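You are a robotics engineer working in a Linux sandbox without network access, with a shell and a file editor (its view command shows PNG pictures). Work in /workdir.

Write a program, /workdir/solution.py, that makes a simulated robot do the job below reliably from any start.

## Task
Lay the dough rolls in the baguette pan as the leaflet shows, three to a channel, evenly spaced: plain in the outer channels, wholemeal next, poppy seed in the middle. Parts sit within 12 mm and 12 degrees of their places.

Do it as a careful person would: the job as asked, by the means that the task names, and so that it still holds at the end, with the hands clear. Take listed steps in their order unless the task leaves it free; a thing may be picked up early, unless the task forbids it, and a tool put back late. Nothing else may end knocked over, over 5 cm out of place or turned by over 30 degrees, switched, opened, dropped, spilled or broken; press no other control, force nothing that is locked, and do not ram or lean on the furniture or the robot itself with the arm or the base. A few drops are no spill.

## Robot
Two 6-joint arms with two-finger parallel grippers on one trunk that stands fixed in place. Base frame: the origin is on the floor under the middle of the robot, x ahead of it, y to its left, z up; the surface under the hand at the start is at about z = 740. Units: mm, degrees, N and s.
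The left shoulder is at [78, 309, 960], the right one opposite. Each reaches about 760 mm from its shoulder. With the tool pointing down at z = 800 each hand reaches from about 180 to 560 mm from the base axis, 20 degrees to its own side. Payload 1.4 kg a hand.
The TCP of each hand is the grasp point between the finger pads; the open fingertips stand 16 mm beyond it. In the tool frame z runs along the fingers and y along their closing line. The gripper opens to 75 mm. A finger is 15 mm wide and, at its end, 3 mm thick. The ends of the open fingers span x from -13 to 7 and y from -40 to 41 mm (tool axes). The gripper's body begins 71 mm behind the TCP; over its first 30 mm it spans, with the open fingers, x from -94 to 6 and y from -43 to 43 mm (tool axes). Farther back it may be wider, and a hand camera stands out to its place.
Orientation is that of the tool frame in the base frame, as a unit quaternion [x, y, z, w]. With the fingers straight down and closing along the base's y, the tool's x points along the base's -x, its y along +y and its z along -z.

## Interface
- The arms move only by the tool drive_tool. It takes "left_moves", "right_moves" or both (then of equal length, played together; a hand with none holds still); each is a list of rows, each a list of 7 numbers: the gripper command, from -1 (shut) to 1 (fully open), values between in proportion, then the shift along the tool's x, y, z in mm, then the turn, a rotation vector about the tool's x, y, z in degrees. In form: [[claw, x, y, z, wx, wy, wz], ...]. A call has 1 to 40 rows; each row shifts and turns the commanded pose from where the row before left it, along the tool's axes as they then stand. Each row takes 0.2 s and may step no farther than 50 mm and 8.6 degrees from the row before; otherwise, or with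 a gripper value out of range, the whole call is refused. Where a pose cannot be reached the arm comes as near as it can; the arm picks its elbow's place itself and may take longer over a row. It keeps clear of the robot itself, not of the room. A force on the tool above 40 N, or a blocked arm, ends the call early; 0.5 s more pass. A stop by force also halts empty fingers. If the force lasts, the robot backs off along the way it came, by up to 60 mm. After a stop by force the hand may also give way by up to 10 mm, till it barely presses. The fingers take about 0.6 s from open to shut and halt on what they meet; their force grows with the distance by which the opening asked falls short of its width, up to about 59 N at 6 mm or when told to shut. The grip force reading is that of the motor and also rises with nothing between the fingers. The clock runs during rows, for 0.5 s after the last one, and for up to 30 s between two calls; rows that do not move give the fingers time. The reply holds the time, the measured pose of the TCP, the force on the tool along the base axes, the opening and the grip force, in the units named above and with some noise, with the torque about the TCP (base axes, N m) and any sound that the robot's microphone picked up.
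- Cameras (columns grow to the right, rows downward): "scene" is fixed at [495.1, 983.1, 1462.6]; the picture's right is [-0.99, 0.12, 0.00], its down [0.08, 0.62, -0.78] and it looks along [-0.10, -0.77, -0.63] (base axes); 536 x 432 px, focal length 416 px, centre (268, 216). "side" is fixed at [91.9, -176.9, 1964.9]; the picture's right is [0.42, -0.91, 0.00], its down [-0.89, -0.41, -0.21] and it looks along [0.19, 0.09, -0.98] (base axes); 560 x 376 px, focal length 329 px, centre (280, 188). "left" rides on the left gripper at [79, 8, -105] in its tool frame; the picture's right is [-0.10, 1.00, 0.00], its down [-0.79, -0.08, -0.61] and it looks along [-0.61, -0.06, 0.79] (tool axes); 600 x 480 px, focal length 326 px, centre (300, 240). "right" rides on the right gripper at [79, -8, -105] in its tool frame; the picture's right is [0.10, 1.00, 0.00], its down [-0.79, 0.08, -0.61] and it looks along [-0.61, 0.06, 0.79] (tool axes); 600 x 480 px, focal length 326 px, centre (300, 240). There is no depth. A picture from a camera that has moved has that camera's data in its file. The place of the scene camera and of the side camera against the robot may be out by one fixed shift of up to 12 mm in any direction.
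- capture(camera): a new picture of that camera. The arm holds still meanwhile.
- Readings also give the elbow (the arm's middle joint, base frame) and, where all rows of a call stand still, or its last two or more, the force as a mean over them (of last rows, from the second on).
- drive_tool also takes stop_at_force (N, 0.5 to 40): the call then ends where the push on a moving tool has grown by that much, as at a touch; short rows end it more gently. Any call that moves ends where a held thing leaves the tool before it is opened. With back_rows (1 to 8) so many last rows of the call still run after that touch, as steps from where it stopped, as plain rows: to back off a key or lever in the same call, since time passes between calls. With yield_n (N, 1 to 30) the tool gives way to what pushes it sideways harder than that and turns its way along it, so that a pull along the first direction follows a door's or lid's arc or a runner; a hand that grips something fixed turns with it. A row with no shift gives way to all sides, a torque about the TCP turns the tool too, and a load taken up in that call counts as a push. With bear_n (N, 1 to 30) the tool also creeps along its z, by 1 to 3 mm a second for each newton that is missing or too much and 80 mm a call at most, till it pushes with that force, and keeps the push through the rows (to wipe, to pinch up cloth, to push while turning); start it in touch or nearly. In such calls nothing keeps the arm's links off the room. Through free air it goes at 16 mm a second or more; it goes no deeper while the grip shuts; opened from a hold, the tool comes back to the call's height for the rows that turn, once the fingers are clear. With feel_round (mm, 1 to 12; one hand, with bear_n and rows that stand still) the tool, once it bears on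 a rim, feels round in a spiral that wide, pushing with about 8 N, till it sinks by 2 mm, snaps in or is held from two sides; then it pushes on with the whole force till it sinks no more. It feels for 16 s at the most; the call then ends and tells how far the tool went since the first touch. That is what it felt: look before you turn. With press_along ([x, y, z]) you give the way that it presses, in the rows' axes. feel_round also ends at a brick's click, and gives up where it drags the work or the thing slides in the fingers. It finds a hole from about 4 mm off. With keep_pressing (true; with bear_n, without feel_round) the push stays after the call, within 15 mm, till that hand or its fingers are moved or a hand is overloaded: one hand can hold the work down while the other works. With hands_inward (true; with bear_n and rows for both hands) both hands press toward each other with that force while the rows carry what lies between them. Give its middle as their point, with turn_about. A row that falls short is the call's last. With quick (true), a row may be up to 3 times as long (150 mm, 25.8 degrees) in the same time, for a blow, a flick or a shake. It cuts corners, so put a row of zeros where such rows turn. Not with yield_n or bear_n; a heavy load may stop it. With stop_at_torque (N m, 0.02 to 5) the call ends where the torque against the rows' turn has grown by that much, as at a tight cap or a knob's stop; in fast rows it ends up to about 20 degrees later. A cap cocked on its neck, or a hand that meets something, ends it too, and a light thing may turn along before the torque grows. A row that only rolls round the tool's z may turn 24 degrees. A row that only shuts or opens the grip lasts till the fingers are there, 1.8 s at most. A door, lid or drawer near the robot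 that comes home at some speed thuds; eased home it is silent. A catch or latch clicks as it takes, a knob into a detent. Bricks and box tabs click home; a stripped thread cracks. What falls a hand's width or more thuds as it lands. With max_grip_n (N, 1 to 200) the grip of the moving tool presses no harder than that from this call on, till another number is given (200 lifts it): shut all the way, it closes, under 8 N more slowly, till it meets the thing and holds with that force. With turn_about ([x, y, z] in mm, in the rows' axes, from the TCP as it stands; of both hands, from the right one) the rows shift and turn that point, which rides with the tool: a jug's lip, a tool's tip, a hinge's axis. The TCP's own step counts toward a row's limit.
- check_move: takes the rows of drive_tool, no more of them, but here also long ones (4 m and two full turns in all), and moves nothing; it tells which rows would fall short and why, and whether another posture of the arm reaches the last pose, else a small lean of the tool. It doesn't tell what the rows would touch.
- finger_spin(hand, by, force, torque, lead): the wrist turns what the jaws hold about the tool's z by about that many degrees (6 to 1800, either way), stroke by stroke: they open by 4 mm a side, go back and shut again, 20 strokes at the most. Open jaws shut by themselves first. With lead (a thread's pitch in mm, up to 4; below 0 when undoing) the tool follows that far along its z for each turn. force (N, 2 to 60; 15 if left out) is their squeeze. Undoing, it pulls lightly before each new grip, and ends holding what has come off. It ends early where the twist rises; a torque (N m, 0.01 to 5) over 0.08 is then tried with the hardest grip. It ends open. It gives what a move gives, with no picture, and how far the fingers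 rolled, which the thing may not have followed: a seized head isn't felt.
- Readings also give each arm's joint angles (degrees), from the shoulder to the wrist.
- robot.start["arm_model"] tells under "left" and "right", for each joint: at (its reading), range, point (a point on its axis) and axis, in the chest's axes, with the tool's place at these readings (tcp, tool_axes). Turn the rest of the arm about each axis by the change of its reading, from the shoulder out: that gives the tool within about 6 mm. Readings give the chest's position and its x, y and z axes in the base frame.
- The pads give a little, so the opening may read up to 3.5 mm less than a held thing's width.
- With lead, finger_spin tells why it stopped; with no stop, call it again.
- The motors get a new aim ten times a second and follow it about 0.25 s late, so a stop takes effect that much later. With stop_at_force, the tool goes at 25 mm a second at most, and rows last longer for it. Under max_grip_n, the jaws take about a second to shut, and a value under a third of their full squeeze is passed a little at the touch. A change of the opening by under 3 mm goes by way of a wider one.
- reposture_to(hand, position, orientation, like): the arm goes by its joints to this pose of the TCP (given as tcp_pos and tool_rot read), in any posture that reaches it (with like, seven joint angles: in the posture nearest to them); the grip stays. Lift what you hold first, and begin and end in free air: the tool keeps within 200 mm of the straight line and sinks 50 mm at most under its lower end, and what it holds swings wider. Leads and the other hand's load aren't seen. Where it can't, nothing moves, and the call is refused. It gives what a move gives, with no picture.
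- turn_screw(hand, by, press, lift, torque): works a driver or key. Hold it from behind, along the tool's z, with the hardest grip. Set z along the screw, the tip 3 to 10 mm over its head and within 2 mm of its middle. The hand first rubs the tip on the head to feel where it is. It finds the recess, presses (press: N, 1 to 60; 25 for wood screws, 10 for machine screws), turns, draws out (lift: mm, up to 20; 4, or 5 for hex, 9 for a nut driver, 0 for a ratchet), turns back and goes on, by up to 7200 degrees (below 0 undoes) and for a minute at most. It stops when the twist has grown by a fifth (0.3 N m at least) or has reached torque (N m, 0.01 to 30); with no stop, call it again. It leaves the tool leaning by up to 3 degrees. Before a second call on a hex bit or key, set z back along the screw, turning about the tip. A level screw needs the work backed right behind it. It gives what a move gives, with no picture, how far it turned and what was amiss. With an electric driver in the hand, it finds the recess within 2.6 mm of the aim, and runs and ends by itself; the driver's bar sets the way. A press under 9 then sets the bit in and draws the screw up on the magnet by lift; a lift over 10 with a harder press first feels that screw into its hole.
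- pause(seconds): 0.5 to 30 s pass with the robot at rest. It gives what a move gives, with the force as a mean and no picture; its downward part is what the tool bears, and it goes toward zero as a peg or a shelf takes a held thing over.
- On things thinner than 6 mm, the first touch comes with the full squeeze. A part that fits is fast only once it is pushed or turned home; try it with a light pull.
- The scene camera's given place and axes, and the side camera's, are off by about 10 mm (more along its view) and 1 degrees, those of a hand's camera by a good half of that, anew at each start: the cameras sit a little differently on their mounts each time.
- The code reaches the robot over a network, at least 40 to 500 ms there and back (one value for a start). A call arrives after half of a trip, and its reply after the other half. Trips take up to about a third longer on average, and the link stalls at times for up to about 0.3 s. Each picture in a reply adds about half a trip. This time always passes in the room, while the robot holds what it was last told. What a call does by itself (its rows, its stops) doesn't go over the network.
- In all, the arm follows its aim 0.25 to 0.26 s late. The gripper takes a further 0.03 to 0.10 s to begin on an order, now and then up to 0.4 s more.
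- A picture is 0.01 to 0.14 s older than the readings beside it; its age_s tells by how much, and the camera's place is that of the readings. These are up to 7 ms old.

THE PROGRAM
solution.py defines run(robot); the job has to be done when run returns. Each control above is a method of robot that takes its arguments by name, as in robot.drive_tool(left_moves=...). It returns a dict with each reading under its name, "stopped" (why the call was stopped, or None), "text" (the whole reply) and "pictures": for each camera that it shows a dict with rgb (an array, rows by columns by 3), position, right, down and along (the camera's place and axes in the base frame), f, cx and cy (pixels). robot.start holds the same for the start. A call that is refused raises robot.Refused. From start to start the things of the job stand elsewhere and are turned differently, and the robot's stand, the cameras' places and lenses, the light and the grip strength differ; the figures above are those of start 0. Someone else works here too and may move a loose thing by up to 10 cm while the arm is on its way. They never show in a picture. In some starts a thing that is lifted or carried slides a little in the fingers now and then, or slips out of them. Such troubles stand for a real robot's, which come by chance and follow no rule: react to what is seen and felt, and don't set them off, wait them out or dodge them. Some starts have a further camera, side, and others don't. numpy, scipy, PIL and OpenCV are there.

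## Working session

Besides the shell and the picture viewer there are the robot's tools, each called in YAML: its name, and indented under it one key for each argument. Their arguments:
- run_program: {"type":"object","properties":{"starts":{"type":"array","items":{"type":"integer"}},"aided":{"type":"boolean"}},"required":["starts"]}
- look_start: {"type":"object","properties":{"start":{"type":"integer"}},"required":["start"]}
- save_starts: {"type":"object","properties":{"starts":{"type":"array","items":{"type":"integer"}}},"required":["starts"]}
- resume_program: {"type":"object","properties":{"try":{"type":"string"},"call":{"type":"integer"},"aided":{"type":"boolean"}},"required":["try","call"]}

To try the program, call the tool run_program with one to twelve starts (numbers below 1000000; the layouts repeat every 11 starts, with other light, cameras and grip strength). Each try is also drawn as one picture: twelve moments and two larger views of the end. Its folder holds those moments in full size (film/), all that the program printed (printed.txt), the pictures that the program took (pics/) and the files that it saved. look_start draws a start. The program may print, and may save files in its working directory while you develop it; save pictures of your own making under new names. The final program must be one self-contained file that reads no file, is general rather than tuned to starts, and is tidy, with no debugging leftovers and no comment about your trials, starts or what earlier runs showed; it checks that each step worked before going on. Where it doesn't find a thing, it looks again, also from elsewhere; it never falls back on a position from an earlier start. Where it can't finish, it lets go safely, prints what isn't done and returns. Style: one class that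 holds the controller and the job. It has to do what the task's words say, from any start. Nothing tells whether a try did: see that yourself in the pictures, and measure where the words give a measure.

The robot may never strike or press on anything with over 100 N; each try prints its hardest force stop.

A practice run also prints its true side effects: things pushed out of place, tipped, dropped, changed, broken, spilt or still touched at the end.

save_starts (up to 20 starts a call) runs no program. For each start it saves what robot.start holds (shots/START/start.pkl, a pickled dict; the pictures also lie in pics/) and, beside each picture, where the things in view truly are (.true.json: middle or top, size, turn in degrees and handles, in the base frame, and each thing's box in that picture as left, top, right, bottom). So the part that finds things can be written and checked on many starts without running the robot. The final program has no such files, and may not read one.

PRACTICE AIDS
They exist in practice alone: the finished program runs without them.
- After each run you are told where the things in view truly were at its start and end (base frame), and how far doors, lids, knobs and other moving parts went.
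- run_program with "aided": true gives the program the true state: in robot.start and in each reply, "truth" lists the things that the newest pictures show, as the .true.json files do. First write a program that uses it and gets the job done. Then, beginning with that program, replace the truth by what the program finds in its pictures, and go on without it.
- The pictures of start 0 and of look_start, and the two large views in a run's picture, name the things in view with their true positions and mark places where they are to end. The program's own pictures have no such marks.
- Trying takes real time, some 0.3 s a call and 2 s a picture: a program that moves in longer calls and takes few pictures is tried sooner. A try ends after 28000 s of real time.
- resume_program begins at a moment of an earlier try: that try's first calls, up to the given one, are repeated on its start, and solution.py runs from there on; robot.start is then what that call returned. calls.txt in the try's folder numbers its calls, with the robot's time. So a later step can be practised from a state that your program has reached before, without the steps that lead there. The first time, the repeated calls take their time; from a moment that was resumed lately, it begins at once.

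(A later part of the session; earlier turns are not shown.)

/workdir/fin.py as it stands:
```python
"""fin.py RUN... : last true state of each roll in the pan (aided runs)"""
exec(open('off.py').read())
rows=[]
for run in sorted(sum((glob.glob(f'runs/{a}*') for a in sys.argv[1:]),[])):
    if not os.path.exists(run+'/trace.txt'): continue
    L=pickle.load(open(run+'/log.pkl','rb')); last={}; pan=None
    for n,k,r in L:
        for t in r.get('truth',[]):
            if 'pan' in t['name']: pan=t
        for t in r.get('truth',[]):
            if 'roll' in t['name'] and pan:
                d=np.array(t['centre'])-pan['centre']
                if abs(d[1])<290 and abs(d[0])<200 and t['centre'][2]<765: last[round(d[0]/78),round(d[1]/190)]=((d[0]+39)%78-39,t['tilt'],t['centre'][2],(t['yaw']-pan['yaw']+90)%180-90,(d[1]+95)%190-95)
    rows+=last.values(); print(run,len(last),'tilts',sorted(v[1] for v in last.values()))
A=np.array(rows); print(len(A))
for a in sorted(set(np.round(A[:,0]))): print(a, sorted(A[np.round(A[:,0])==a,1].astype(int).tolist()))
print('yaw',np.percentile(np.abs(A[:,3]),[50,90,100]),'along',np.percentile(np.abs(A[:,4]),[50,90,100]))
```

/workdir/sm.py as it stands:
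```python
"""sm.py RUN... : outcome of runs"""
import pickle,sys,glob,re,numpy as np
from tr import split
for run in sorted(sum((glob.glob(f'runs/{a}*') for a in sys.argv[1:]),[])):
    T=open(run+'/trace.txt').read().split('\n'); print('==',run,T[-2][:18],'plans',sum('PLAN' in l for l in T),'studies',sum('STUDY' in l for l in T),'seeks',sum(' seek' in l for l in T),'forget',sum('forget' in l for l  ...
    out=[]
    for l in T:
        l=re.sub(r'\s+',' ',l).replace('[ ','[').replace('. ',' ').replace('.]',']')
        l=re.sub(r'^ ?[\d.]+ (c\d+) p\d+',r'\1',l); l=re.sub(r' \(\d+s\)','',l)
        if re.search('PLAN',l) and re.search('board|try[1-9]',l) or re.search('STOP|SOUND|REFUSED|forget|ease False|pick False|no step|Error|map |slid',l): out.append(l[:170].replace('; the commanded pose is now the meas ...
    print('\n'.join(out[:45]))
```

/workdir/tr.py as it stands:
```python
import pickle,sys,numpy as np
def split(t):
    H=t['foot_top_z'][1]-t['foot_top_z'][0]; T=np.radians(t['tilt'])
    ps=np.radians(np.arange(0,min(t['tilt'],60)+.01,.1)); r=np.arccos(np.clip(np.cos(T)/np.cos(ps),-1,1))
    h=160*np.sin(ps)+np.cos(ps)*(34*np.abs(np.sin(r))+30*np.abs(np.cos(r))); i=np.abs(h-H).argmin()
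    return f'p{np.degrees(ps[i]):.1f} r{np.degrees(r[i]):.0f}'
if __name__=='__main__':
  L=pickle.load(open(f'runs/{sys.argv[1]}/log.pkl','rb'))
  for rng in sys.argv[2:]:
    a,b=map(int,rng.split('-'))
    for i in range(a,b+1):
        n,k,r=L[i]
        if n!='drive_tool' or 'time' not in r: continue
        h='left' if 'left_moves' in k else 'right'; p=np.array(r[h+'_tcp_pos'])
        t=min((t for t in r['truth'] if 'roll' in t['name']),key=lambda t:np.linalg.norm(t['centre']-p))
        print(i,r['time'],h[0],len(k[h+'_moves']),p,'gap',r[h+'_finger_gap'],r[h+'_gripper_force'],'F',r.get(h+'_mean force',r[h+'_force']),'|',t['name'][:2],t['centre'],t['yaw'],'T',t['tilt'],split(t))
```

run_program:
  starts: [5,9,21,14,7]
  aided: true

```text
start 5: the program ran to its end; ended at 1228 s after 665 calls; force stops 1, the hardest at 40 N; side effects: none; picture: runs/035_start5/film.png
truly, at the start (base frame, mm): five channel baguette pan middle [380.0, -5.0, 757.0], turned -90.0 degrees; plain dough roll middle [221.0, 425.0, 767.0], turned -85.0 degrees; poppy seed dough roll middle [275.0, 399.0, 767.0], turned 94.0 degrees; wholemeal dough roll middle [338.0, 435.0, 767.0], turned -85.0 degrees; plain dough roll middle [396.0, 441.0, 767.0], turned -85.0 degrees; wholemeal dough roll middle [487.0, 404.0, 767.0], turned 91.0 degrees; wholemeal dough roll middle [742.0, 440.0, 756.0], turned 97.0 degrees; plain dough roll middle [572.0, 448.0, 767.0], turned -87.0 degrees; poppy seed dough roll middle [651.0, 507.0, 767.0], turned 88.0 degrees; wholemeal dough roll middle [192.0, -441.0, 767.0], turned 107.0 degrees; plain dough roll middle [274.0, -432.0, 767.0], turned -90.0 degrees; plain dough roll middle [333.0, -430.0, 767.0], turned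 -93.0 degrees; poppy seed dough roll middle [391.0, -435.0, 767.0], turned -93.0 degrees; wholemeal dough roll middle [450.0, -431.0, 767.0], turned -91.0 degrees; plain dough roll middle [508.0, -437.0, 767.0], turned -90.0 degrees; wholemeal dough roll middle [636.0, -415.0, 767.0], turned 117.0 degrees
truly, at the end (base frame, mm): five channel baguette pan middle [380.0, -5.0, 757.0], turned -90.0 degrees; plain dough roll middle [225.0, -3.0, 761.0], turned 88.0 degrees; poppy seed dough roll middle [379.0, -4.0, 761.0], turned -91.0 degrees; wholemeal dough roll middle [456.0, 184.0, 761.0], turned -93.0 degrees; plain dough roll middle [223.0, 186.0, 761.0], turned -92.0 degrees; wholemeal dough roll middle [301.0, 184.0, 761.0], turned -91.0 degrees; wholemeal dough roll middle [301.0, -5.0, 761.0], turned -91.0 degrees; plain dough roll middle [538.0, 186.0, 761.0], turned 86.0 degrees; poppy seed dough roll middle [381.0, 184.0, 761.0], turned 88.0 degrees; wholemeal dough roll middle [303.0, -195.0, 761.0], turned 89.0 degrees; plain dough roll middle [223.0, -195.0, 761.0], turned -91.0 degrees; plain dough roll middle [538.0, -6.0, 761.0], turned 87.0 degrees; poppy seed dough roll middle [379.0, -194.0, 761.0], turned -91.0 degrees; wholemeal dough roll middle [457.0, -194.0, 761.0], turned -91.0 degrees; plain dough roll middle [535.0, -194.0, 761.0], turned -92.0 degrees; wholemeal dough roll middle [457.0, -6.0, 761.0], turned -91.0 degrees
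All rolls lie in their places.

start 9: the program ran to its end; ended at 1054 s after 568 calls; force stops 0; side effects: none; picture: runs/035_start9/film.png
truly, at the start (base frame, mm): five channel baguette pan middle [380.0, -5.0, 757.0], turned -90.0 degrees; plain dough roll middle [216.0, 437.0, 767.0], turned -88.0 degrees; poppy seed dough roll middle [274.0, 436.0, 767.0], turned -91.0 degrees; wholemeal dough roll middle [333.0, 441.0, 767.0], turned -89.0 degrees; plain dough roll middle [391.0, 443.0, 767.0], turned -89.0 degrees; wholemeal dough roll middle [450.0, 436.0, 767.0], turned -90.0 degrees; wholemeal dough roll middle [509.0, 440.0, 767.0], turned -91.0 degrees; plain dough roll middle [692.0, 491.0, 762.0], turned -28.0 degrees; poppy seed dough roll middle [716.0, 366.0, 759.0], turned -21.0 degrees; wholemeal dough roll middle [225.0, -433.0, 767.0], turned -90.0 degrees; plain dough roll middle [284.0, -431.0, 767.0], turned -90.0 degrees; plain dough roll middle [343.0, -428.0, 767.0], turned -93.0 degrees; poppy seed dough roll middle [401.0, -434.0, 767.0], turned -93.0 degrees; wholemeal dough roll middle [458.0, -483.0, 767.0], turned 95.0 degrees; plain dough roll middle [555.0, -404.0, 767.0], turned -94.0 degrees; wholemeal dough roll middle [649.0, -324.0, 763.0], turned 76.0 degrees
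truly, at the end (base frame, mm): five channel baguette pan middle [380.0, -5.0, 757.0], turned -90.0 degrees; plain dough roll middle [222.0, 185.0, 761.0], turned -93.0 degrees; poppy seed dough roll middle [379.0, 185.0, 761.0], turned -92.0 degrees; wholemeal dough roll middle [301.0, 184.0, 761.0], turned -92.0 degrees; plain dough roll middle [535.0, 184.0, 761.0], turned -92.0 degrees; wholemeal dough roll middle [459.0, -4.0, 761.0], turned 87.0 degrees; wholemeal dough roll middle [457.0, 184.0, 761.0], turned -91.0 degrees; plain dough roll middle [223.0, -2.0, 761.0], turned -91.0 degrees; poppy seed dough roll middle [379.0, -4.0, 761.0], turned -90.0 degrees; wholemeal dough roll middle [456.0, -195.0, 761.0], turned -92.0 degrees; plain dough roll middle [223.0, -194.0, 761.0], turned -91.0 degrees; plain dough roll middle [534.0, -194.0, 761.0], turned -92.0 degrees; poppy seed dough roll middle [379.0, -194.0, 761.0], turned -91.0 degrees; wholemeal dough roll middle [303.0, -193.0, 761.0], turned 88.0 degrees; plain dough roll middle [535.0, -7.0, 761.0], turned -91.0 degrees; wholemeal dough roll middle [301.0, -4.0, 761.0], turned -90.0 degrees
All rolls lie in their places.

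start 21: the program ran to its end; ended at 1713 s after 930 calls; force stops 0; side effects: none; picture: runs/035_start21/film.png
truly, at the start (base frame, mm): five channel baguette pan middle [430.0, -55.0, 757.0], turned -90.0 degrees; plain dough roll middle [241.0, 423.0, 767.0], turned 79.0 degrees; poppy seed dough roll middle [323.0, 364.0, 767.0], turned -92.0 degrees; wholemeal dough roll middle [382.0, 367.0, 767.0], turned -90.0 degrees; plain dough roll middle [440.0, 369.0, 767.0], turned -90.0 degrees; wholemeal dough roll middle [669.0, 421.0, 767.0], turned -96.0 degrees; wholemeal dough roll middle [767.0, 439.0, 756.0], turned 100.0 degrees; plain dough roll middle [583.0, 349.0, 767.0], turned 110.0 degrees; poppy seed dough roll middle [763.0, 244.0, 759.0], turned 159.0 degrees; wholemeal dough roll middle [278.0, -504.0, 767.0], turned -88.0 degrees; plain dough roll middle [337.0, -500.0, 767.0], turned -87.0 degrees; plain dough roll middle [395.0, -495.0, 767.0], turned -91.0 degrees; poppy seed dough roll middle [774.0, -457.0, 752.0], turned 118.0 degrees; wholemeal dough roll middle [463.0, -462.0, 767.0], turned 79.0 degrees; plain dough roll middle [576.0, -476.0, 767.0], turned 88.0 degrees; wholemeal dough roll middle [630.0, -496.0, 767.0], turned -89.0 degrees
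truly, at the end (base frame, mm): five channel baguette pan middle [430.0, -55.0, 757.0], turned -90.0 degrees; plain dough roll middle [191.0, 445.0, 767.0], turned 77.0 degrees; poppy seed dough roll middle [429.0, 135.0, 761.0], turned -91.0 degrees; wholemeal dough roll middle [507.0, 136.0, 761.0], turned -92.0 degrees; plain dough roll middle [452.0, 336.0, 764.0], turned -166.0 degrees; wholemeal dough roll middle [306.0, 403.0, 767.0], turned 83.0 degrees; wholemeal dough roll middle [601.0, 361.0, 767.0], turned 90.0 degrees; plain dough roll middle [587.0, 133.0, 761.0], turned 87.0 degrees; poppy seed dough roll middle [431.0, -53.0, 761.0], turned 90.0 degrees; wholemeal dough roll middle [509.0, -56.0, 761.0], turned 90.0 degrees; plain dough roll middle [336.0, -500.0, 767.0], turned -87.0 degrees; plain dough roll middle [585.0, -243.0, 761.0], turned -92.0 degrees; poppy seed dough roll middle [431.0, -251.0, 761.0], turned -92.0 degrees; wholemeal dough roll middle [497.0, -498.0, 767.0], turned -179.0 degrees; plain dough roll middle [585.0, -57.0, 761.0], turned -91.0 degrees; wholemeal dough roll middle [509.0, -243.0, 761.0], turned 88.0 degrees
picture limit

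start 14: the program ran to its end; ended at 1472 s after 712 calls; force stops 1, the hardest at 40 N; side effects: none; picture: runs/035_start14/film.png
truly, at the start (base frame, mm): five channel baguette pan middle [330.0, 45.0, 757.0], turned -90.0 degrees; plain dough roll middle [159.0, 507.0, 767.0], turned -88.0 degrees; poppy seed dough roll middle [217.0, 506.0, 767.0], turned -91.0 degrees; wholemeal dough roll middle [276.0, 512.0, 767.0], turned -88.0 degrees; plain dough roll middle [334.0, 515.0, 767.0], turned -88.0 degrees; wholemeal dough roll middle [666.0, 326.0, 756.0], turned 14.0 degrees; wholemeal dough roll middle [683.0, 465.0, 755.0], turned 98.0 degrees; plain dough roll middle [448.0, 519.0, 767.0], turned -48.0 degrees; poppy seed dough roll middle [569.0, 512.0, 767.0], turned -89.0 degrees; wholemeal dough roll middle [195.0, -386.0, 767.0], turned -94.0 degrees; plain dough roll middle [253.0, -387.0, 767.0], turned -93.0 degrees; plain dough roll middle [312.0, -388.0, 767.0], turned -96.0 degrees; poppy seed dough roll middle [363.0, -459.0, 767.0], turned 87.0 degrees; wholemeal dough roll middle [429.0, -396.0, 767.0], turned -95.0 degrees; plain dough roll middle [527.0, -463.0, 767.0], turned 33.0 degrees; wholemeal dough roll middle [675.0, -294.0, 755.0], turned 127.0 degrees
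truly, at the end (base frame, mm): five channel baguette pan middle [362.0, 47.0, 757.0], turned -90.0 degrees; plain dough roll middle [207.0, 237.0, 761.0], turned 91.0 degrees; poppy seed dough roll middle [364.0, 47.0, 761.0], turned 87.0 degrees; wholemeal dough roll middle [439.0, 238.0, 761.0], turned -91.0 degrees; plain dough roll middle [520.0, 50.0, 761.0], turned 89.0 degrees; wholemeal dough roll middle [283.0, 47.0, 761.0], turned -90.0 degrees; wholemeal dough roll middle [283.0, 237.0, 761.0], turned -91.0 degrees; plain dough roll middle [520.0, 237.0, 761.0], turned 87.0 degrees; poppy seed dough roll middle [361.0, 237.0, 761.0], turned -91.0 degrees; wholemeal dough roll middle [442.0, 45.0, 761.0], turned 88.0 degrees; plain dough roll middle [205.0, 46.0, 761.0], turned -91.0 degrees; plain dough roll middle [517.0, -140.0, 761.0], turned -91.0 degrees; poppy seed dough roll middle [361.0, -140.0, 761.0], turned -91.0 degrees; wholemeal dough roll middle [439.0, -140.0, 761.0], turned -92.0 degrees; plain dough roll middle [208.0, -143.0, 761.0], turned 89.0 degrees; wholemeal dough roll middle [284.0, -141.0, 761.0], turned -90.0 degrees
All rolls lie in their places.

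start 7: the program ran to its end; ended at 1568 s after 715 calls; force stops 0; side effects: none; picture: runs/035_start7/film.png
truly, at the start (base frame, mm): five channel baguette pan middle [380.0, 95.0, 757.0], turned -90.0 degrees; plain dough roll middle [235.0, 545.0, 767.0], turned -86.0 degrees; poppy seed dough roll middle [294.0, 546.0, 767.0], turned -89.0 degrees; wholemeal dough roll middle [352.0, 553.0, 767.0], turned -86.0 degrees; plain dough roll middle [411.0, 558.0, 767.0], turned -86.0 degrees; wholemeal dough roll middle [469.0, 552.0, 767.0], turned -88.0 degrees; wholemeal dough roll middle [528.0, 560.0, 767.0], turned -89.0 degrees; plain dough roll middle [586.0, 562.0, 767.0], turned -88.0 degrees; poppy seed dough roll middle [699.0, 538.0, 756.0], turned 86.0 degrees; wholemeal dough roll middle [229.0, -367.0, 767.0], turned -87.0 degrees; plain dough roll middle [288.0, -362.0, 767.0], turned -86.0 degrees; plain dough roll middle [346.0, -355.0, 767.0], turned -89.0 degrees; poppy seed dough roll middle [405.0, -357.0, 767.0], turned -90.0 degrees; wholemeal dough roll middle [463.0, -350.0, 767.0], turned -88.0 degrees; plain dough roll middle [747.0, -332.0, 752.0], turned -95.0 degrees; wholemeal dough roll middle [590.0, -317.0, 767.0], turned 105.0 degrees
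truly, at the end (base frame, mm): five channel baguette pan middle [380.0, 95.0, 757.0], turned -90.0 degrees; plain dough roll middle [223.0, 285.0, 761.0], turned -92.0 degrees; poppy seed dough roll middle [379.0, 285.0, 761.0], turned -92.0 degrees; wholemeal dough roll middle [303.0, 97.0, 761.0], turned 89.0 degrees; plain dough roll middle [538.0, 97.0, 761.0], turned 88.0 degrees; wholemeal dough roll middle [301.0, 284.0, 761.0], turned -91.0 degrees; wholemeal dough roll middle [456.0, 283.0, 761.0], turned -93.0 degrees; plain dough roll middle [537.0, 288.0, 761.0], turned 91.0 degrees; poppy seed dough roll middle [381.0, 98.0, 761.0], turned 89.0 degrees; wholemeal dough roll middle [457.0, -89.0, 761.0], turned -90.0 degrees; plain dough roll middle [225.0, -95.0, 761.0], turned 89.0 degrees; plain dough roll middle [535.0, -95.0, 761.0], turned -91.0 degrees; poppy seed dough roll middle [381.0, -95.0, 761.0], turned 89.0 degrees; wholemeal dough roll middle [303.0, -93.0, 761.0], turned 89.0 degrees; plain dough roll middle [223.0, 91.0, 761.0], turned -91.0 degrees; wholemeal dough roll middle [457.0, 96.0, 761.0], turned -91.0 degrees
All rolls lie in their places.
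```

```bash
cd /workdir; python3 fin.py 035 | grep runs; python3 sm.py 035_start21 | grep -v "no step\|try0" | cut -c1-220 | head -120
```

```text
runs/035_start14 15 tilts [2, 2, 2, 2, 3, 3, 4, 4, 4, 4, 5, 6, 6, 6, 8]
runs/035_start21 9 tilts [2, 2, 2, 2, 2, 3, 3, 6, 66]
runs/035_start5 15 tilts [2, 2, 2, 2, 3, 3, 3, 4, 5, 5, 6, 6, 7, 8, 9]
runs/035_start7 15 tilts [2, 2, 3, 5, 5, 6, 7, 7, 7, 7, 8, 9, 10, 11, 12]
runs/035_start9 15 tilts [2, 2, 3, 3, 3, 4, 4, 4, 5, 5, 6, 6, 7, 8, 8]
== runs/035_start21 1706.9 c930 p261 e plans 31 studies 67 seeks 29 forget 19 picture limit
c26 map pan [427.7 -54.4] y0.2 true [430.0, -55.0, 757.0] rolls 13
c34 forget wh[479 -374 753] y-1 p-1 t-0(0.25) |err[16.1 88.5 -11.9] y-80 T1
 STOP call 190 stopped in row 4 (right hand): the held thing left the tool 
c192 forget wh[-1 0 18] y1 p8 t-180(0.99) |err[-242.1 -422.7 -747.3] y-78 T1
c204 PLAN right wh[505 -66 758] y82 p1 t0(0.10) |err[-0.8 -1.1 -0.9] y-1 T7 -> board try1 cost43.4 s8 lean0 pitch-15 depth2.8 gap47 slide7 elbow60
c289 ease False miss[7.3 2.2 16.4] [640.9 -478.6 790.1] lean5 pitch-45 F[-8.8 1.9 4 ]
c298 ease False miss[6.7 0.2 9.4] [641.1 -482.1 786.8] lean5 pitch-37 F[-7.7 4.4 10.6]
c307 ease False miss[7.4 -0.6 8.8] [643.3 -485.6 788.9] lean5 pitch-34 F[-1.6 2.5 7.1]
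c319 forget po[644 -498 765] y121 p-0 t0(0.11) |err[-0.9 2.5 -2.4] y-15 T162
c329 PLAN right po[646 -501 767] y136 p-5 t0(0.29) |err[1.5 -0.4 -0.5] y0 T162 -> board try1 cost58.0 s18 lean12 pitch-27 depth4.0 gap55 slide0 elbow46
c356 forget po[648 -494 765] y122 p0 t-0(0.44) |err[6.8 0.9 -2.4] y-15 T162
c362 forget wh[374 -238 772] y85 p-3 t0(0.10) |err[-135 5 13.1] y-3 T3
c368 PLAN right po[642 -496 767] y137 p-5 t-140(0.67) |err[0.8 -0.6 -0.5] y-0 T162 -> board try2 cost63.0 s30 lean16 pitch-26 depth4.0 gap54 slide0 elbow61
c400 PLAN right po[628 -499 768] y97 p-5 t-160(0.93) |err[0.6 -0.5 -0 ] y-1 T162 -> board try3 cost67.7 s42 lean28 pitch-23 depth4.0 gap52 slide0 elbow82
c425 PLAN right po[632 -493 768] y129 p2 t-132(0.94) |err[0.5 0.1 -1.3] y-0 T128 -> board try4 cost61.6 s41 lean24 pitch-24 depth4.0 gap52 slide1 elbow79
c449 forget po[644 -498 765] y123 p0 t-132(0.37) |err[7.9 3.1 -2.4] y5 T162
c461 PLAN right po[637 -502 768] y118 p-5 t-156(0.93) |err[0.9 -0.6 0.1] y0 T162 -> board try5 cost66.4 s30 lean28 pitch-23 depth4.0 gap54 slide0 elbow78
c494 PLAN right po[633 -496 768] y135 p-3 t-132(0.75) |err[1.8 -0.3 -1.3] y-0 T128 -> board try6 cost62.9 s18 lean20 pitch-27 depth4.0 gap55 slide0 elbow68
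c515 forget po[636 -495 765] y120 p-0 t-108(0.30) |err[7.7 -0.2 -1.4] y-13 T75
c521 PLAN right po[630 -495 766] y133 p0 t0(0.59) |err[2.2 -0 -0.6] y-0 T75 -> 7 try7 cost8.2 s9 lean-4 pitch-32 depth-0.5 gap55 slide0 elbow42
c551 PLAN right po[634 -488 766] y124 p1 t0(0.19) |err[2.6 -0.1 -0.2] y1 T75 -> board try8 cost57.4 s30 lean24 pitch-29 depth4.0 gap54 slide2 elbow84
c583 PLAN right po[630 -498 766] y120 p0 t-64(0.42) |err[3.2 -0.8 -1.5] y1 T66 -> board try9 cost45.9 s8 lean16 pitch-39 depth4.0 gap55 slide0 elbow77
c607 PLAN right po[644 -499 765] y123 p1 t0(0.99) |err[5.1 -0.3 -1.6] y1 T75 -> 7 try10 cost8.3 s31 lean8 pitch-25 depth-0.5 gap54 slide0 elbow42
c651 forget wh[669 421 766] y84 p0 t-0(0.19) |err[50.7 -3.8 0.6] y2 T3
c653 PLAN left po[681 246 756] y163 p-5 t-64(0.45) |err[-1.7 3.6 -0.4] y1 T46 -> board try1 cost26.5 s-4 lean16 pitch-33 depth4.0 gap55 slide0 elbow36
c667 forget pl[241 423 764] y79 p-0 t-0(0.21) |err[49.8 -22.5 -0.9] y2 T1
c667 forget pl[440 369 765] y90 p-0 t0(0.99) |err[52.8 -13.8 0.2] y2 T3
c673 ease False miss[17.2 4.5 18.6] [428.5 373.7 792.7] lean-29 pitch-32 F[-1 2.5 10 ]
c678 ease False miss[36.2 -8.5 30.9] [447.1 359.1 804.2] lean-22 pitch-36 F[1.1 -3.3 11.5]
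c684 ease False miss[15 -9.7 18.5] [426 358.2 792.5] lean-23 pitch-34 F[-0.9 -2.6 9.8]
c689 ease False miss[14.4 5 26.2] [425.3 372.9 800.2] lean-22 pitch-34 F[-7.2 2.2 19.4]
c692 forget po[429 372 791] y177 p-16 t0(0.46) |err[-12.7 -7.3 25.5] y-37 T143
c694 forget pl[411 381 765] y38 p-1 t-0(0.97) |err[-31.1 1.6 -0 ] y4 T143
c702 forget wh[591 424 787] y78 p2 t64(0.43) |err[-27.4 -2.4 22.1] y-4 T3
c704 forget po[467 252 783] y-0 p2 t-0(0.10) |err[23.7 -65.1 16.2] y-15 T66
```

```bash
cd /workdir && cat src/dev.py sm.py fin.py
```

```text
# ======== development harness
import pickle as _pickle, time as _time, traceback as _tb
np.set_printoptions(precision=1, suppress=True, linewidth=200)
TRACE = []; LIMIT = [260]
class Enough(BaseException): pass
class Logged:
    def __init__(self, robot):
        self._r = robot; self.Refused = robot.Refused; self.start = robot.start; self.log = [('start', {}, robot.start)]
        self.truth = robot.start.get('truth', []); self.pics = 0
    def __getattr__(self, name):
        def call(**kw):
            try: r = getattr(self._r, name)(**kw)
            except self.Refused as e:
                self.log.append((name, kw, {'refused': str(e)})); TRACE.append(f'   REFUSED {name} {e}'); raise
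            self.log.append((name, kw, {**r, 'pictures': {c: {**p, 'rgb': None} for c, p in r.get('pictures', {}).items()}}))
            if self.pics > LIMIT[0]: raise Enough()
            if name == 'capture': self.truth = r.get('truth', []); self.pics += 1
            if r.get('stopped') or 'out of reach' in r['text']:
                TRACE.append(f"   STOP call {len(self.log)-1} {r['stopped']} " + ' '.join(l for l in r['text'].split('\n') if 'reach' in l)[:200])
            elif 'sound' in r['text'] or 'heard' in r['text']:
                TRACE.append('   SOUND ' + ' '.join(l for l in r['text'].split('\n') if 'sound' in l or 'heard' in l)[:100])
            return r
        return call
def _axis(t): return np.array(t['centre'], float) - [0, 0, 1.7 * np.cos(t['tilt'] * DEG)]
def _vs(B, roll):
    arm = [h for h, a in B.arms.items() if a.held is roll]
    pose = (B.tool(arm[0]) if arm else np.eye(4)) @ B.pose_of(roll); m = values_of(pose)
    tilt = '' if roll.belief is None else f' t{m[5]/DEG:.0f}({chance_near(roll.belief, TILTS[roll.belief.argmax()], 9*DEG):.2f})'
    s = f'{roll.kind[:2]}{m[:3].round()} y{m[3]/DEG:.0f} p{m[4]/DEG:.0f}{tilt}'
    T = [t for t in B.robot.truth if 'roll' in t['name']]
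    if T:
        t = min(T, key=lambda t: np.linalg.norm(_axis(t) - m[:3]))
        s += f" |err{m[:3]-_axis(t)} y{wrapped(m[3]-t['yaw']*DEG, np.pi)/DEG:.0f} T{t['tilt']}"
    return s
def _say(B, text): TRACE.append(f"{B.reply['time']:6.1f} c{len(B.robot.log)-1} p{B.robot.pics} {text}")
def _wrap(name, before=None, after=None):
    f = getattr(Baker, name, None)
    if f is None: return
    def g(self, *a, **k):
        if before: before(self, *a, **k)
        t0 = _time.process_time(); r = f(self, *a, **k); self.took = _time.process_time() - t0
        if after: after(self, r, *a, **k)
        return r
    setattr(Baker, name, g)
def _map(B, r, *a):
    if not r: return _say(B, 'map failed')
    p = [t for t in B.robot.start.get('truth', []) if 'pan' in t['name']]
    _say(B, f'map pan {B.mean[B.pan.block,:2]} y{B.mean[B.pan.block,3]/DEG:.1f} true {p[0]["centre"] if p else ""} rolls {len(B.rolls)}')
def _tool(B, hand):
    t = B.tool(hand); return f'{t[:3,3]} lean{np.arcsin(t[Z,Y])/DEG:.0f} pitch{np.arcsin(t[Z,X])/DEG:.0f}'
def _step(B, s, *a):
    if not s: _say(B, f'no step ({B.took:.0f}s); rolls {len(B.rolls)} todo {[p.number for p in B.still_to_do()[1]]}')
    elif not s.hand: _say(B, f'STUDY {_vs(B, s.roll)} ({B.took:.0f}s)')
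    else:
        g = B.level_pose(s.roll) @ s.grip
        _say(B, f"PLAN {s.hand} {_vs(B, s.roll)} -> {s.place.number if s.place else 'board' if s.tow is None else 'tow'} try{s.roll.tries} cost{s.cost:.1f} s{s.grip[X,3]:.0f} lean{np.arcsin(g[Z,Y])/DEG:.0f} pitch{np.arcsin(g[Z,X])/DEG:.0f} depth{s.depth:.1f} gap{s.gap:.0f} slide{s.slide:.0f} elbow{B.joints_for(s.hand, g)[2]/DEG:.0f} ({B.took:.0f}s)")
def _look(B, view, hand, *a, **k):
    S = getattr(view, 'sights', []); near = min(B.rolls, key=lambda r: -1 if r is B.arms[hand].held else 1e9 if any(r is x.held for x in B.arms.values()) else np.linalg.norm(B.mean[r.block,:3] - B.tool(hand)[:3,3]), default=None)
    f = ' '.join(f'{s.thing.kind[:2]}{s.found.mean()*100:.0f}' + ('?' if getattr(s.thing, 'doubted', 0) else '') + ('*' if s.thing is near else '') for s in S)
    _say(B, f"  look {hand[0]} n{len(B.rolls)} [{f}] {_vs(B, near) if near else ''}")
def _forget(B, t):
    if any(t is r for r in B.rolls) and B.pan: _say(B, f'  forget {_vs(B, t)}')
_wrap('map_table', after=_map); _wrap('next_step', after=_step); _wrap('look', after=_look); _wrap('forget', before=_forget)
_wrap('ease_to', after=lambda B, r, hand, pose, *a, **k: _say(B, f"  ease {r} miss{B.tool(hand)[:3,3]-pose[:3,3]} {_tool(B, hand)} F{np.array(B.reply[hand+'_force'])}"))
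_wrap('set_gap', after=lambda B, r, hand, gap: _say(B, f"  gap {gap:.0f} -> {r}"))
_wrap('grasp', after=lambda B, r, plan: _say(B, f"  pick {r} gap {B.reply[plan.hand+'_finger_gap']}"))
_wrap('seek_rolls', before=lambda B: _say(B, 'seek'))
_wrap('slide_pan', after=lambda B, r, *a: _say(B, f'slid {a} pan {B.mean[B.pan.block,:2]} y{B.mean[B.pan.block,3]/DEG:.1f} true {[(t["name"], t["centre"], t["yaw"]) for t in B.robot.truth if "roll" not in t["name"]]}'))
def _modes(b):
    c = chances(b); out = []
    for _ in range(3):
        i = np.argmax([c[np.abs(wrapped(TILTS - t)) < 13 * DEG].sum() + c[j] for j, t in enumerate(TILTS)]); m = np.abs(wrapped(TILTS - TILTS[i])) < 13 * DEG
        if c[m].sum() > 0.02: out.append(f'{TILTS[i]/DEG:.0f}:{c[m].sum():.2f}')
        c = c * ~m
    return ' '.join(out)
def _studied(B, r, roll):
    if without([roll], B.rolls): return
    e = (np.linalg.inv(B.level_pose(roll)) @ B.last_view.eye)[:3, 3]; s = [s for s in B.last_view.sights if s.thing is roll]
    _say(B, f"  studied from {np.arctan2(-e[1], e[2])/DEG:.0f} r{np.linalg.norm(e):.0f} found {s[0].found.mean() if s else 0:.2f} share {s[0].share if s else 0:.2f} -> {_modes(roll.belief)} | {_vs(B, roll).split('|')[-1]}")
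_wrap('study', after=_studied)
def _guard(name):
    f = getattr(Baker, name)
    def g(self, *a):
        try: return f(self, *a)
        except Exception: TRACE.append(_tb.format_exc()); raise
    setattr(Baker, name, g)
for _n in ('survey', 'make_room', 'fill_pan', 'clear_away'): _guard(_n)
def _true_roll(B, p): return min((t for t in B.reply.get('truth', []) if 'roll' in t['name']), key=lambda t: np.linalg.norm(np.array(t['centre']) - p), default=None)
def _state(B, hand, tag):
    t = _true_roll(B, B.tool(hand)[:3, 3])
    if t: _say(B, f"  {tag} T{t['tilt']} at {t['centre']} tool {B.tool(hand)[:3,3]} F{np.array(B.reply[hand+'_force'])}")
_wrap('seat', before=lambda B, hand, pose: _state(B, hand, 'seat0'), after=lambda B, r, hand, pose: _state(B, hand, 'seat1'))
_wrap('drive', after=lambda B, r, hand, goals, *a, **k: _state(B, hand, 'pressed') if a == (4,) else None)
_wrap('back_off', before=lambda B, hand: _state(B, hand, 'back') if not B.arms[hand].held else None)
_wrap('inspect', before=lambda B: _say(B, 'inspect'))
def _table(B):
    out = []; pan = getattr(B.robot, 'true_pan', None)
    for place in B.places():
        R = [r for r in B.rolls if np.linalg.norm((B.pose_of(r) - place.pose)[:2, 3]) < 40]
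        if R: out.append(f"{place.number}:{(B.pose_of(R[0]) - place.pose)[:2, 3]}")
    _say(B, 'estimated offsets ' + ' '.join(out))
def run(robot):
    L = Logged(robot); B = Baker(L); run.B = B
    try: B.run()
    except Enough: print('picture limit')
    except Exception: TRACE.append(_tb.format_exc()); print(_tb.format_exc()[-900:])
    if B.pan: _table(B)
    if type(robot).__name__ != 'Replay':
        _pickle.dump(L.log, open('log.pkl', 'wb')); open('trace.txt', 'w').write('\n'.join(TRACE) + '\n')
"""sm.py RUN... : outcome of runs"""
import pickle,sys,glob,re,numpy as np
from tr import split
for run in sorted(sum((glob.glob(f'runs/{a}*') for a in sys.argv[1:]),[])):
    T=open(run+'/trace.txt').read().split('\n'); print('==',run,T[-2][:18],'plans',sum('PLAN' in l for l in T),'studies',sum('STUDY' in l for l in T),'seeks',sum(' seek' in l for l in T),'forget',sum('forget' in l for l in T),open(run+'/printed.txt').read().strip()[-200:])
    out=[]
    for l in T:
        l=re.sub(r'\s+',' ',l).replace('[ ','[').replace('. ',' ').replace('.]',']')
        l=re.sub(r'^ ?[\d.]+ (c\d+) p\d+',r'\1',l); l=re.sub(r' \(\d+s\)','',l)
        if re.search('PLAN',l) and re.search('board|try[1-9]',l) or re.search('STOP|SOUND|REFUSED|forget|ease False|pick False|no step|Error|map |slid',l): out.append(l[:170].replace('; the commanded pose is now the measured one',''))
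    print('\n'.join(out[:45]))
"""fin.py RUN... : last true state of each roll in the pan (aided runs)"""
exec(open('off.py').read())
rows=[]
for run in sorted(sum((glob.glob(f'runs/{a}*') for a in sys.argv[1:]),[])):
    if not os.path.exists(run+'/trace.txt'): continue
    L=pickle.load(open(run+'/log.pkl','rb')); last={}; pan=None
    for n,k,r in L:
        for t in r.get('truth',[]):
            if 'pan' in t['name']: pan=t
        for t in r.get('truth',[]):
            if 'roll' in t['name'] and pan:
                d=np.array(t['centre'])-pan['centre']
                if abs(d[1])<290 and abs(d[0])<200 and t['centre'][2]<765: last[round(d[0]/78),round(d[1]/190)]=((d[0]+39)%78-39,t['tilt'],t['centre'][2],(t['yaw']-pan['yaw']+90)%180-90,(d[1]+95)%190-95)
    rows+=last.values(); print(run,len(last),'tilts',sorted(v[1] for v in last.values()))
A=np.array(rows); print(len(A))
for a in sorted(set(np.round(A[:,0]))): print(a, sorted(A[np.round(A[:,0])==a,1].astype(int).tolist()))
print('yaw',np.percentile(np.abs(A[:,3]),[50,90,100]),'along',np.percentile(np.abs(A[:,4]),[50,90,100]))
```

View /workdir/runs/035_start21/film.png

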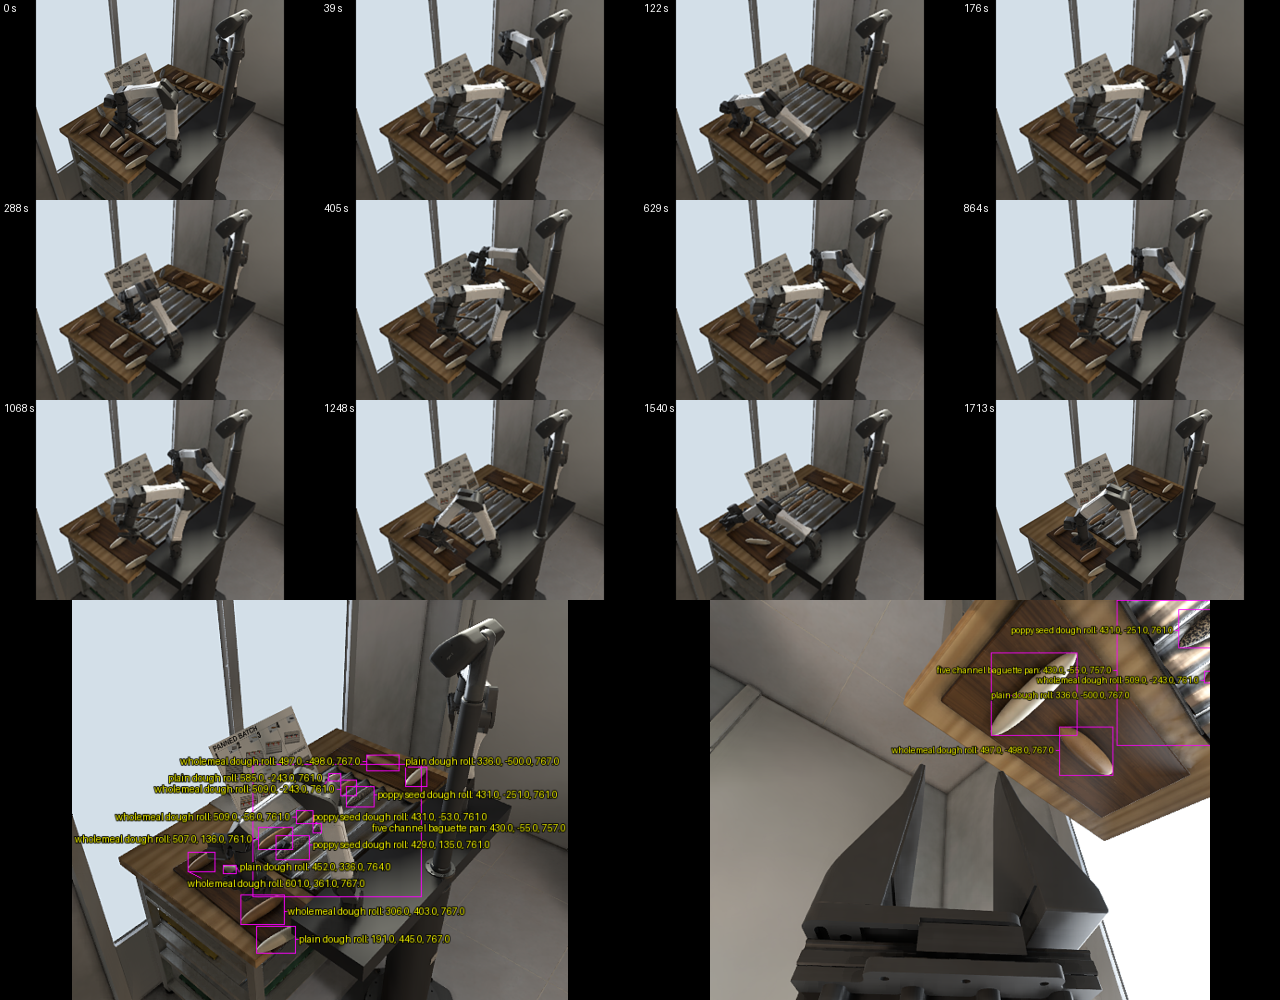

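```bash
cd /workdir && sed -e 's/  */ /g' runs/035_start21/trace.txt | awk '{n=$2; sub("c","",n); if (n+0>=262 && n+0<=402) print}' | cut -c1-230
```

```text
 539.3 c262 p70 pressed T2 at [429.0, 135.0, 761.0] tool [428.6 149.7 774.6] F[-3.8 1.1 3.7]
 539.3 c262 p70 seat1 T2 at [429.0, 135.0, 761.0] tool [428.6 149.7 774.6] F[-3.8 1.1 3.7]
 540.3 c263 p70 gap 38 -> 37.9
 541.6 c264 p70 back T2 at [429.0, 135.0, 761.0] tool [429.6 147.2 776.6] F[ 2.3 -0.4 -1.3]
 543.6 c266 p71 look l n14 [fi89 po69* wh92 pl29? pl100 pl93 wh75 pa53 bo81] po[428. 137. 759.] y90 p-0 t-0(0.96) |err[-0.7 2. 0. ] y1 T2
 543.6 c266 p71 STUDY pl[587. 133. 759.] y90 p1 t0(0.96) |err[-0.4 -0.4 -0.7] y2 T2 (0s)
 551.4 c268 p72 look l n14 [fi84 pl48* wh95 po100 pl75 pa94] pl[587. 133. 758.] y88 p2 t0(0.96) |err[-0.1 0.4 -1.6] y-0 T2
 551.4 c268 p72 studied from -2 r201 found 0.48 share 1.00 -> 0:0.96 | err[-0.1 0.4 -1.6] y-0 T2
 551.4 c268 p72 STUDY po[ 769. -458. 753.] y119 p1 t0(0.21) |err[-5.3 -1.4 -0.6] y1 T143 (0s)
 561.7 c271 p73 look r n14 [fi93 po82* bo100] po[ 771. -458. 753.] y119 p1 t0(0.25) |err[-2.5 -0.9 -0.8] y1 T143
 561.7 c271 p73 studied from -57 r229 found 0.82 share 1.00 -> 0:0.27 144:0.16 -96:0.07 | err[-2.5 -0.9 -0.8] y1 T143
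 561.7 c271 p73 PLAN right po[ 771. -458. 753.] y119 p1 t0(0.25) |err[-2.5 -0.9 -0.8] y1 T143 -> board try0 cost95.1 s11 lean40 pitch-30 depth-1.7 gap47 slide4 elbow37 (0s)
 566.3 c273 p74 look r n14 [fi95 po97* pa57 bo69] po[ 772. -458. 752.] y118 p1 t0(0.26) |err[-2.1 -0.7 -1.1] y0 T143
 568.7 c275 p75 look r n14 [fi98 po97* bo68] po[ 772. -458. 752.] y119 p1 t0(0.27) |err[-2. -0.7 -1.1] y1 T143
 575.4 c280 p75 ease True miss[4.1 1.8 6.3] [ 763. -450. 768.8] lean41 pitch-30 F[-6.8 3.3 3.3]
 577.4 c281 p75 gap 0 -> 30.9
 577.4 c281 p75 pick True gap 30.9
 579.6 c283 p76 look r n14 [fi80 po44* bo61] po[ 718. -441. 797.] y119 p0 t-0(0.27) |err[-3.4 4.5 3.8] y46 T119
 584.0 c286 p77 look r n14 [fi85 po56* wh100 bo44] po[ 647. -489. 830.] y120 p1 t33(0.27) |err[-2.6 2.9 4.4] y25 T113
 590.7 c289 p77 ease False miss[ 7.3 2.2 16.4] [ 640.9 -478.6 790.1] lean5 pitch-45 F[-8.8 1.9 4. ]
 594.7 c292 p78 look r n14 [fi95 po28* wh95 bo47] po[ 622. -470. 782.] y121 p6 t37(0.27) |err[ 0.1 -3.2 12.8] y-0 T163
 603.8 c298 p78 ease False miss[6.7 0.2 9.4] [ 641.1 -482.1 786.8] lean5 pitch-37 F[-7.7 4.4 10.6]
 608.4 c301 p79 look r n14 [fi98 po38* wh100 bo31] po[ 622. -470. 784.] y121 p2 t37(0.27) |err[-0.5 -0.6 9.5] y0 T163
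 617.4 c307 p79 ease False miss[ 7.4 -0.6 8.8] [ 643.3 -485.6 788.9] lean5 pitch-34 F[-1.6 2.5 7.1]
 622.0 c310 p80 look r n14 [fi92 po98* wh100 bo44] po[ 623. -473. 780.] y121 p-4 t37(0.27) |err[-1.6 2.3 1.3] y0 T163
 630.9 c316 p80 ease True miss[ 0.1 -2.8 1.4] [ 635.8 -488.9 789. ] lean4 pitch-36 F[-6.5 3. 1.7]
 632.4 c317 p80 back T162 at [647.0, -502.0, 766.0] tool [ 636.8 -486.8 791.8] F[-3.4 0.4 -1. ]
 634.2 c319 p81 forget po[ 644. -498. 765.] y121 p-0 t0(0.11) |err[-0.9 2.5 -2.4] y-15 T162
 634.2 c319 p81 look r n14 [fi92 wh100 po21? bo72] po[ 646. -501. 767.] y136 p-5 t0(0.31) |err[ 1.2 -0.2 -0.6] y0 T162
 634.2 c319 p81 seek
 638.8 c321 p82 look r n14 [fi92 wh100* wh82 po100 pl100 pa95 bo40] wh[ 497. -498. 765.] y1 p1 t0(0.18) |err[ 0.6 -0.4 0.2] y-0 T1
 638.8 c321 p82 seek
 643.4 c323 p83 look r n14 [fi98 wh100* po100 bo68] wh[ 497. -498. 765.] y1 p1 t-0(0.20) |err[ 0.6 -0.4 0.2] y-0 T1
 643.4 c323 p83 seek
 647.5 c325 p84 look r n14 [fi98 wh100 po100* bo69] po[ 647. -502. 767.] y136 p-4 t0(0.32) |err[ 1.5 -0.6 -0.8] y0 T162
 647.5 c325 p84 seek
 651.3 c327 p85 look r n14 [fi98 wh100* po100 pl100 bo51] wh[ 497. -499. 765.] y1 p0 t0(0.24) |err[ 0.8 -0.5 -0.1] y-0 T1
 651.3 c327 p85 STUDY po[ 647. -502. 767.] y136 p-4 t0(0.33) |err[ 1.7 -0.8 -0.9] y0 T162 (0s)
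 657.8 c329 p86 look r n14 [fi92 wh100 po79* pa100 bo60] po[ 646. -501. 767.] y136 p-5 t0(0.29) |err[ 1.5 -0.4 -0.5] y0 T162
 657.8 c329 p86 studied from -54 r235 found 0.79 share 0.95 -> 0:0.30 -136:0.33 144:0.17 | err[ 1.5 -0.4 -0.5] y0 T162
 657.8 c329 p86 PLAN right po[ 646. -501. 767.] y136 p-5 t0(0.29) |err[ 1.5 -0.4 -0.5] y0 T162 -> board try1 cost58.0 s18 lean12 pitch-27 depth4.0 gap55 slide0 elbow46 (2s)
 664.0 c331 p87 look r n14 [fi95 wh100 po100* bo69] po[ 646. -502. 767.] y136 p-5 t0(0.33) |err[ 1.5 -0.6 -0.5] y0 T162
 666.8 c333 p88 look r n14 [fi95 wh100 po98* bo57] po[ 646. -502. 767.] y136 p-5 t0(0.43) |err[ 1.5 -0.6 -0.6] y0 T162
 674.6 c338 p88 ease True miss[-0.3 -2.4 -0.2] [ 632.1 -493.4 778.3] lean12 pitch-26 F[ 1.7 -1.2 -0.9]
 677.1 c339 p88 gap 0 -> 31.2
 677.1 c339 p88 pick True gap 31.2
 679.1 c341 p89 look r n14 [fi82 po97* wh100 bo71] po[ 605. -489. 821.] y136 p-6 t1(0.43) |err[ 1.3 -0.8 -1.3] y-0 T161
 684.3 c344 p90 look r n14 [fi80 po100* wh84 bo100] po[ 633. -469. 794.] y91 p-0 t-3(0.43) |err[ 0.8 -2.1 -2.1] y-1 T166
 691.0 c348 p91 look r n14 [fi85 po100* wh100 bo49] po[ 628. -478. 795.] y121 p-1 t4(0.43) |err[ 1.3 -1.1 -1.8] y0 T159
 698.4 c353 p91 ease True miss[2.4 0.5 0.3] [ 635.9 -481. 776. ] lean9 pitch-32 F[-8.2 2.8 2. ]
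 700.1 c354 p91 back T162 at [645.0, -495.0, 766.0] tool [ 636.7 -479. 778.5] F[-1.4 -0.2 -2.9]
 702.1 c356 p92 forget po[ 648. -494. 765.] y122 p0 t-0(0.44) |err[ 6.8 0.9 -2.4] y-15 T162
 702.1 c356 p92 look r n14 [fi97 wh100 po30? bo84] po[ 642. -496. 767.] y137 p-4 t0(0.31) |err[ 1.2 -0.8 -0.9] y0 T162
 702.1 c356 p92 seek
 705.9 c358 p93 look r n14 [fi98 pl83 wh100* po100 pa94 bo87] wh[ 496. -499. 765.] y1 p0 t0(0.24) |err[ 0.4 -0.6 0.1] y-0 T1
 705.9 c358 p93 seek
 712.1 c360 p94 look r n15 [fi100 wh100* po100 wh84 pl85 pa100 bo90] wh[ 496. -499. 765.] y1 p0 t0(0.24) |err[ 0.4 -0.6 0.1] y-0 T1
 712.1 c360 p94 STUDY wh[ 376. -239. 776.] y83 p-6 t0(0.10) |err[-133. 4.2 16.6] y-5 T3 (0s)
 717.9 c362 p95 forget wh[ 374. -238. 772.] y85 p-3 t0(0.10) |err[-135. 5. 13.1] y-3 T3
 717.9 c362 p95 look r n14 [fi82 wh18? wh81* wh43 pl100 pl78 wh88 pa79 bo100] wh[ 508. -245. 759.] y-91 p-1 t0(0.96) |err[-0.7 -1.6 -0.6] y1 T3
 717.9 c362 p95 seek
 722.7 c364 p96 look r n14 [fi92 wh100* po100 wh90 pl59 pa96 bo77] wh[ 496. -499. 765.] y1 p0 t0(0.26) |err[ 0.4 -0.6 0.1] y-0 T1
 722.7 c364 p96 seek
 728.1 c366 p97 look r n14 [fi80 wh96* pl64 wh57 pl63 po80 wh25 pa100] wh[ 508. -245. 759.] y-91 p-1 t0(0.96) |err[-0.7 -1.6 -0.6] y1 T3
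 728.1 c366 p97 STUDY po[ 642. -496. 767.] y137 p-5 t0(0.40) |err[ 1. -0.8 -0.8] y-0 T162 (0s)
 733.2 c368 p98 look r n14 [fi92 wh100 po65* pa45 bo57] po[ 642. -496. 767.] y137 p-5 t-140(0.67) |err[ 0.8 -0.6 -0.5] y-0 T162
 733.2 c368 p98 studied from -57 r189 found 0.65 share 1.00 -> -140:0.68 0:0.11 -164:0.09 | err[ 0.8 -0.6 -0.5] y-0 T162
 733.2 c368 p98 PLAN right po[ 642. -496. 767.] y137 p-5 t-140(0.67) |err[ 0.8 -0.6 -0.5] y-0 T162 -> board try2 cost63.0 s30 lean16 pitch-26 depth4.0 gap54 slide0 elbow61 (2s)
 739.4 c370 p99 look r n14 [fi95 wh100 po85* bo71] po[ 642. -496. 767.] y137 p-5 t-140(0.61) |err[ 0.8 -0.6 -0.5] y-0 T162
 742.4 c372 p100 look r n14 [fi95 wh100 po67* bo56] po[ 642. -496. 767.] y137 p-5 t-144(0.36) |err[ 0.8 -0.6 -0.5] y-0 T162
 749.4 c377 p100 ease True miss[-0.3 -0.1 -0.3] [ 618.1 -477.6 779.1] lean16 pitch-26 F[-3.7 0.9 0.8]
 752.0 c378 p100 gap 0 -> 29.9
 752.0 c378 p100 pick True gap 29.9
 754.0 c380 p101 look r n14 [fi80 po88* wh100 pa0 bo73] po[ 602. -480. 823.] y137 p-6 t-144(0.36) |err[-1.2 0.6 0.2] y-0 T162
 759.5 c383 p102 look r n14 [fi80 po88* wh81 bo88] po[ 618. -471. 793.] y91 p-1 t-139(0.36) |err[ 0.4 0.1 -0.6] y0 T158
 766.0 c387 p102 ease True miss[0.9 0. 1.1] [ 627.8 -467.6 775.6] lean12 pitch-32 F[-8.2 2. 0.7]
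 767.4 c388 p102 back T162 at [628.0, -498.0, 766.0] tool [ 629.8 -468.2 781.3] F[ 6.7 -0.8 -1.5]
 769.2 c390 p103 look r n14 [fi95 po35* wh98 bo55] po[ 628. -498. 768.] y98 p-5 t-0(0.25) |err[ 1.1 -0.2 0.1] y-0 T162
 769.2 c390 p103 STUDY po[ 628. -498. 768.] y98 p-5 t-0(0.25) |err[ 1.1 -0.2 0.1] y-0 T162 (0s)
 772.6 c392 p104 look r n14 [fi95 wh100* po76 bo69] wh[ 496. -499. 765.] y1 p0 t0(0.35) |err[ 0.4 -0.6 0.2] y-0 T1
 772.6 c392 p104 studied from -58 r225 found 0.76 share 1.00 -> -140:0.83 -160:0.14 | err[ 1.1 -0.5 -0.1] y-1 T162
 772.6 c392 p104 STUDY po[ 628. -498. 767.] y97 p-5 t-140(0.81) |err[ 1.1 -0.5 -0.1] y-1 T162 (0s)
 775.8 c394 p105 look r n14 [fi95 wh100 po69* pa100 bo83] po[ 628. -499. 767.] y97 p-5 t-132(0.48) |err[ 0.8 -0.5 -0.2] y-1 T162
 775.8 c394 p105 studied from -50 r211 found 0.69 share 1.00 -> -132:0.48 -160:0.49 | err[ 0.8 -0.5 -0.2] y-1 T162
 775.8 c394 p105 STUDY po[ 628. -499. 767.] y97 p-5 t-132(0.48) |err[ 0.8 -0.5 -0.2] y-1 T162 (0s)
 779.4 c396 p106 look r n14 [fi87 wh100* po63 wh73 wh91 pa96 bo70] wh[ 496. -499. 765.] y1 p0 t0(0.35) |err[ 0.4 -0.6 0.2] y-0 T1
 779.4 c396 p106 studied from -45 r238 found 0.63 share 0.96 -> -160:0.93 -128:0.03 | err[ 0.6 -0.5 -0.2] y-1 T162
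 779.4 c396 p106 STUDY po[ 628. -499. 767.] y97 p-5 t-160(0.89) |err[ 0.6 -0.5 -0.2] y-1 T162 (0s)
 783.3 c398 p107 look r n14 [fi95 wh100?* po96 wh50 pl100 pa88 bo52] wh[ 496. -499. 766.] y1 p0 t0(0.35) |err[ 0.4 -0.6 0.2] y-0 T1
 783.3 c398 p107 studied from -73 r245 found 0.96 share 0.90 -> -160:0.99 | err[ 0.5 -0.5 -0. ] y-1 T162
 783.3 c398 p107 STUDY wh[ 496. -499. 766.] y1 p0 t0(0.35) |err[ 0.4 -0.6 0.2] y-0 T1 (0s)
 787.8 c400 p108 look r n14 [fi82 wh100* pl100 po100 wh88 pa76 bo49] wh[ 496. -499. 765.] y1 p0 t-0(0.36) |err[ 0.4 -0.5 0.2] y-0 T1
 787.8 c400 p108 studied from 4 r254 found 1.00 share 1.00 -> 0:0.37 144:0.45 -40:0.12 | err[ 0.4 -0.5 0.2] y-0 T1
 787.8 c400 p108 PLAN right po[ 628. -499. 768.] y97 p-5 t-160(0.93) |err[ 0.6 -0.5 -0. ] y-1 T162 -> board try3 cost67.7 s42 lean28 pitch-23 depth4.0 gap52 slide0 elbow82 (4s)
 798.5 c402 p109 look r n14 [fi92 wh100 po100* bo98] po[ 628. -499. 768.] y97 p-5 t-160(0.93) |err[ 0.5 -0.6 0. ] y-1 T162
```

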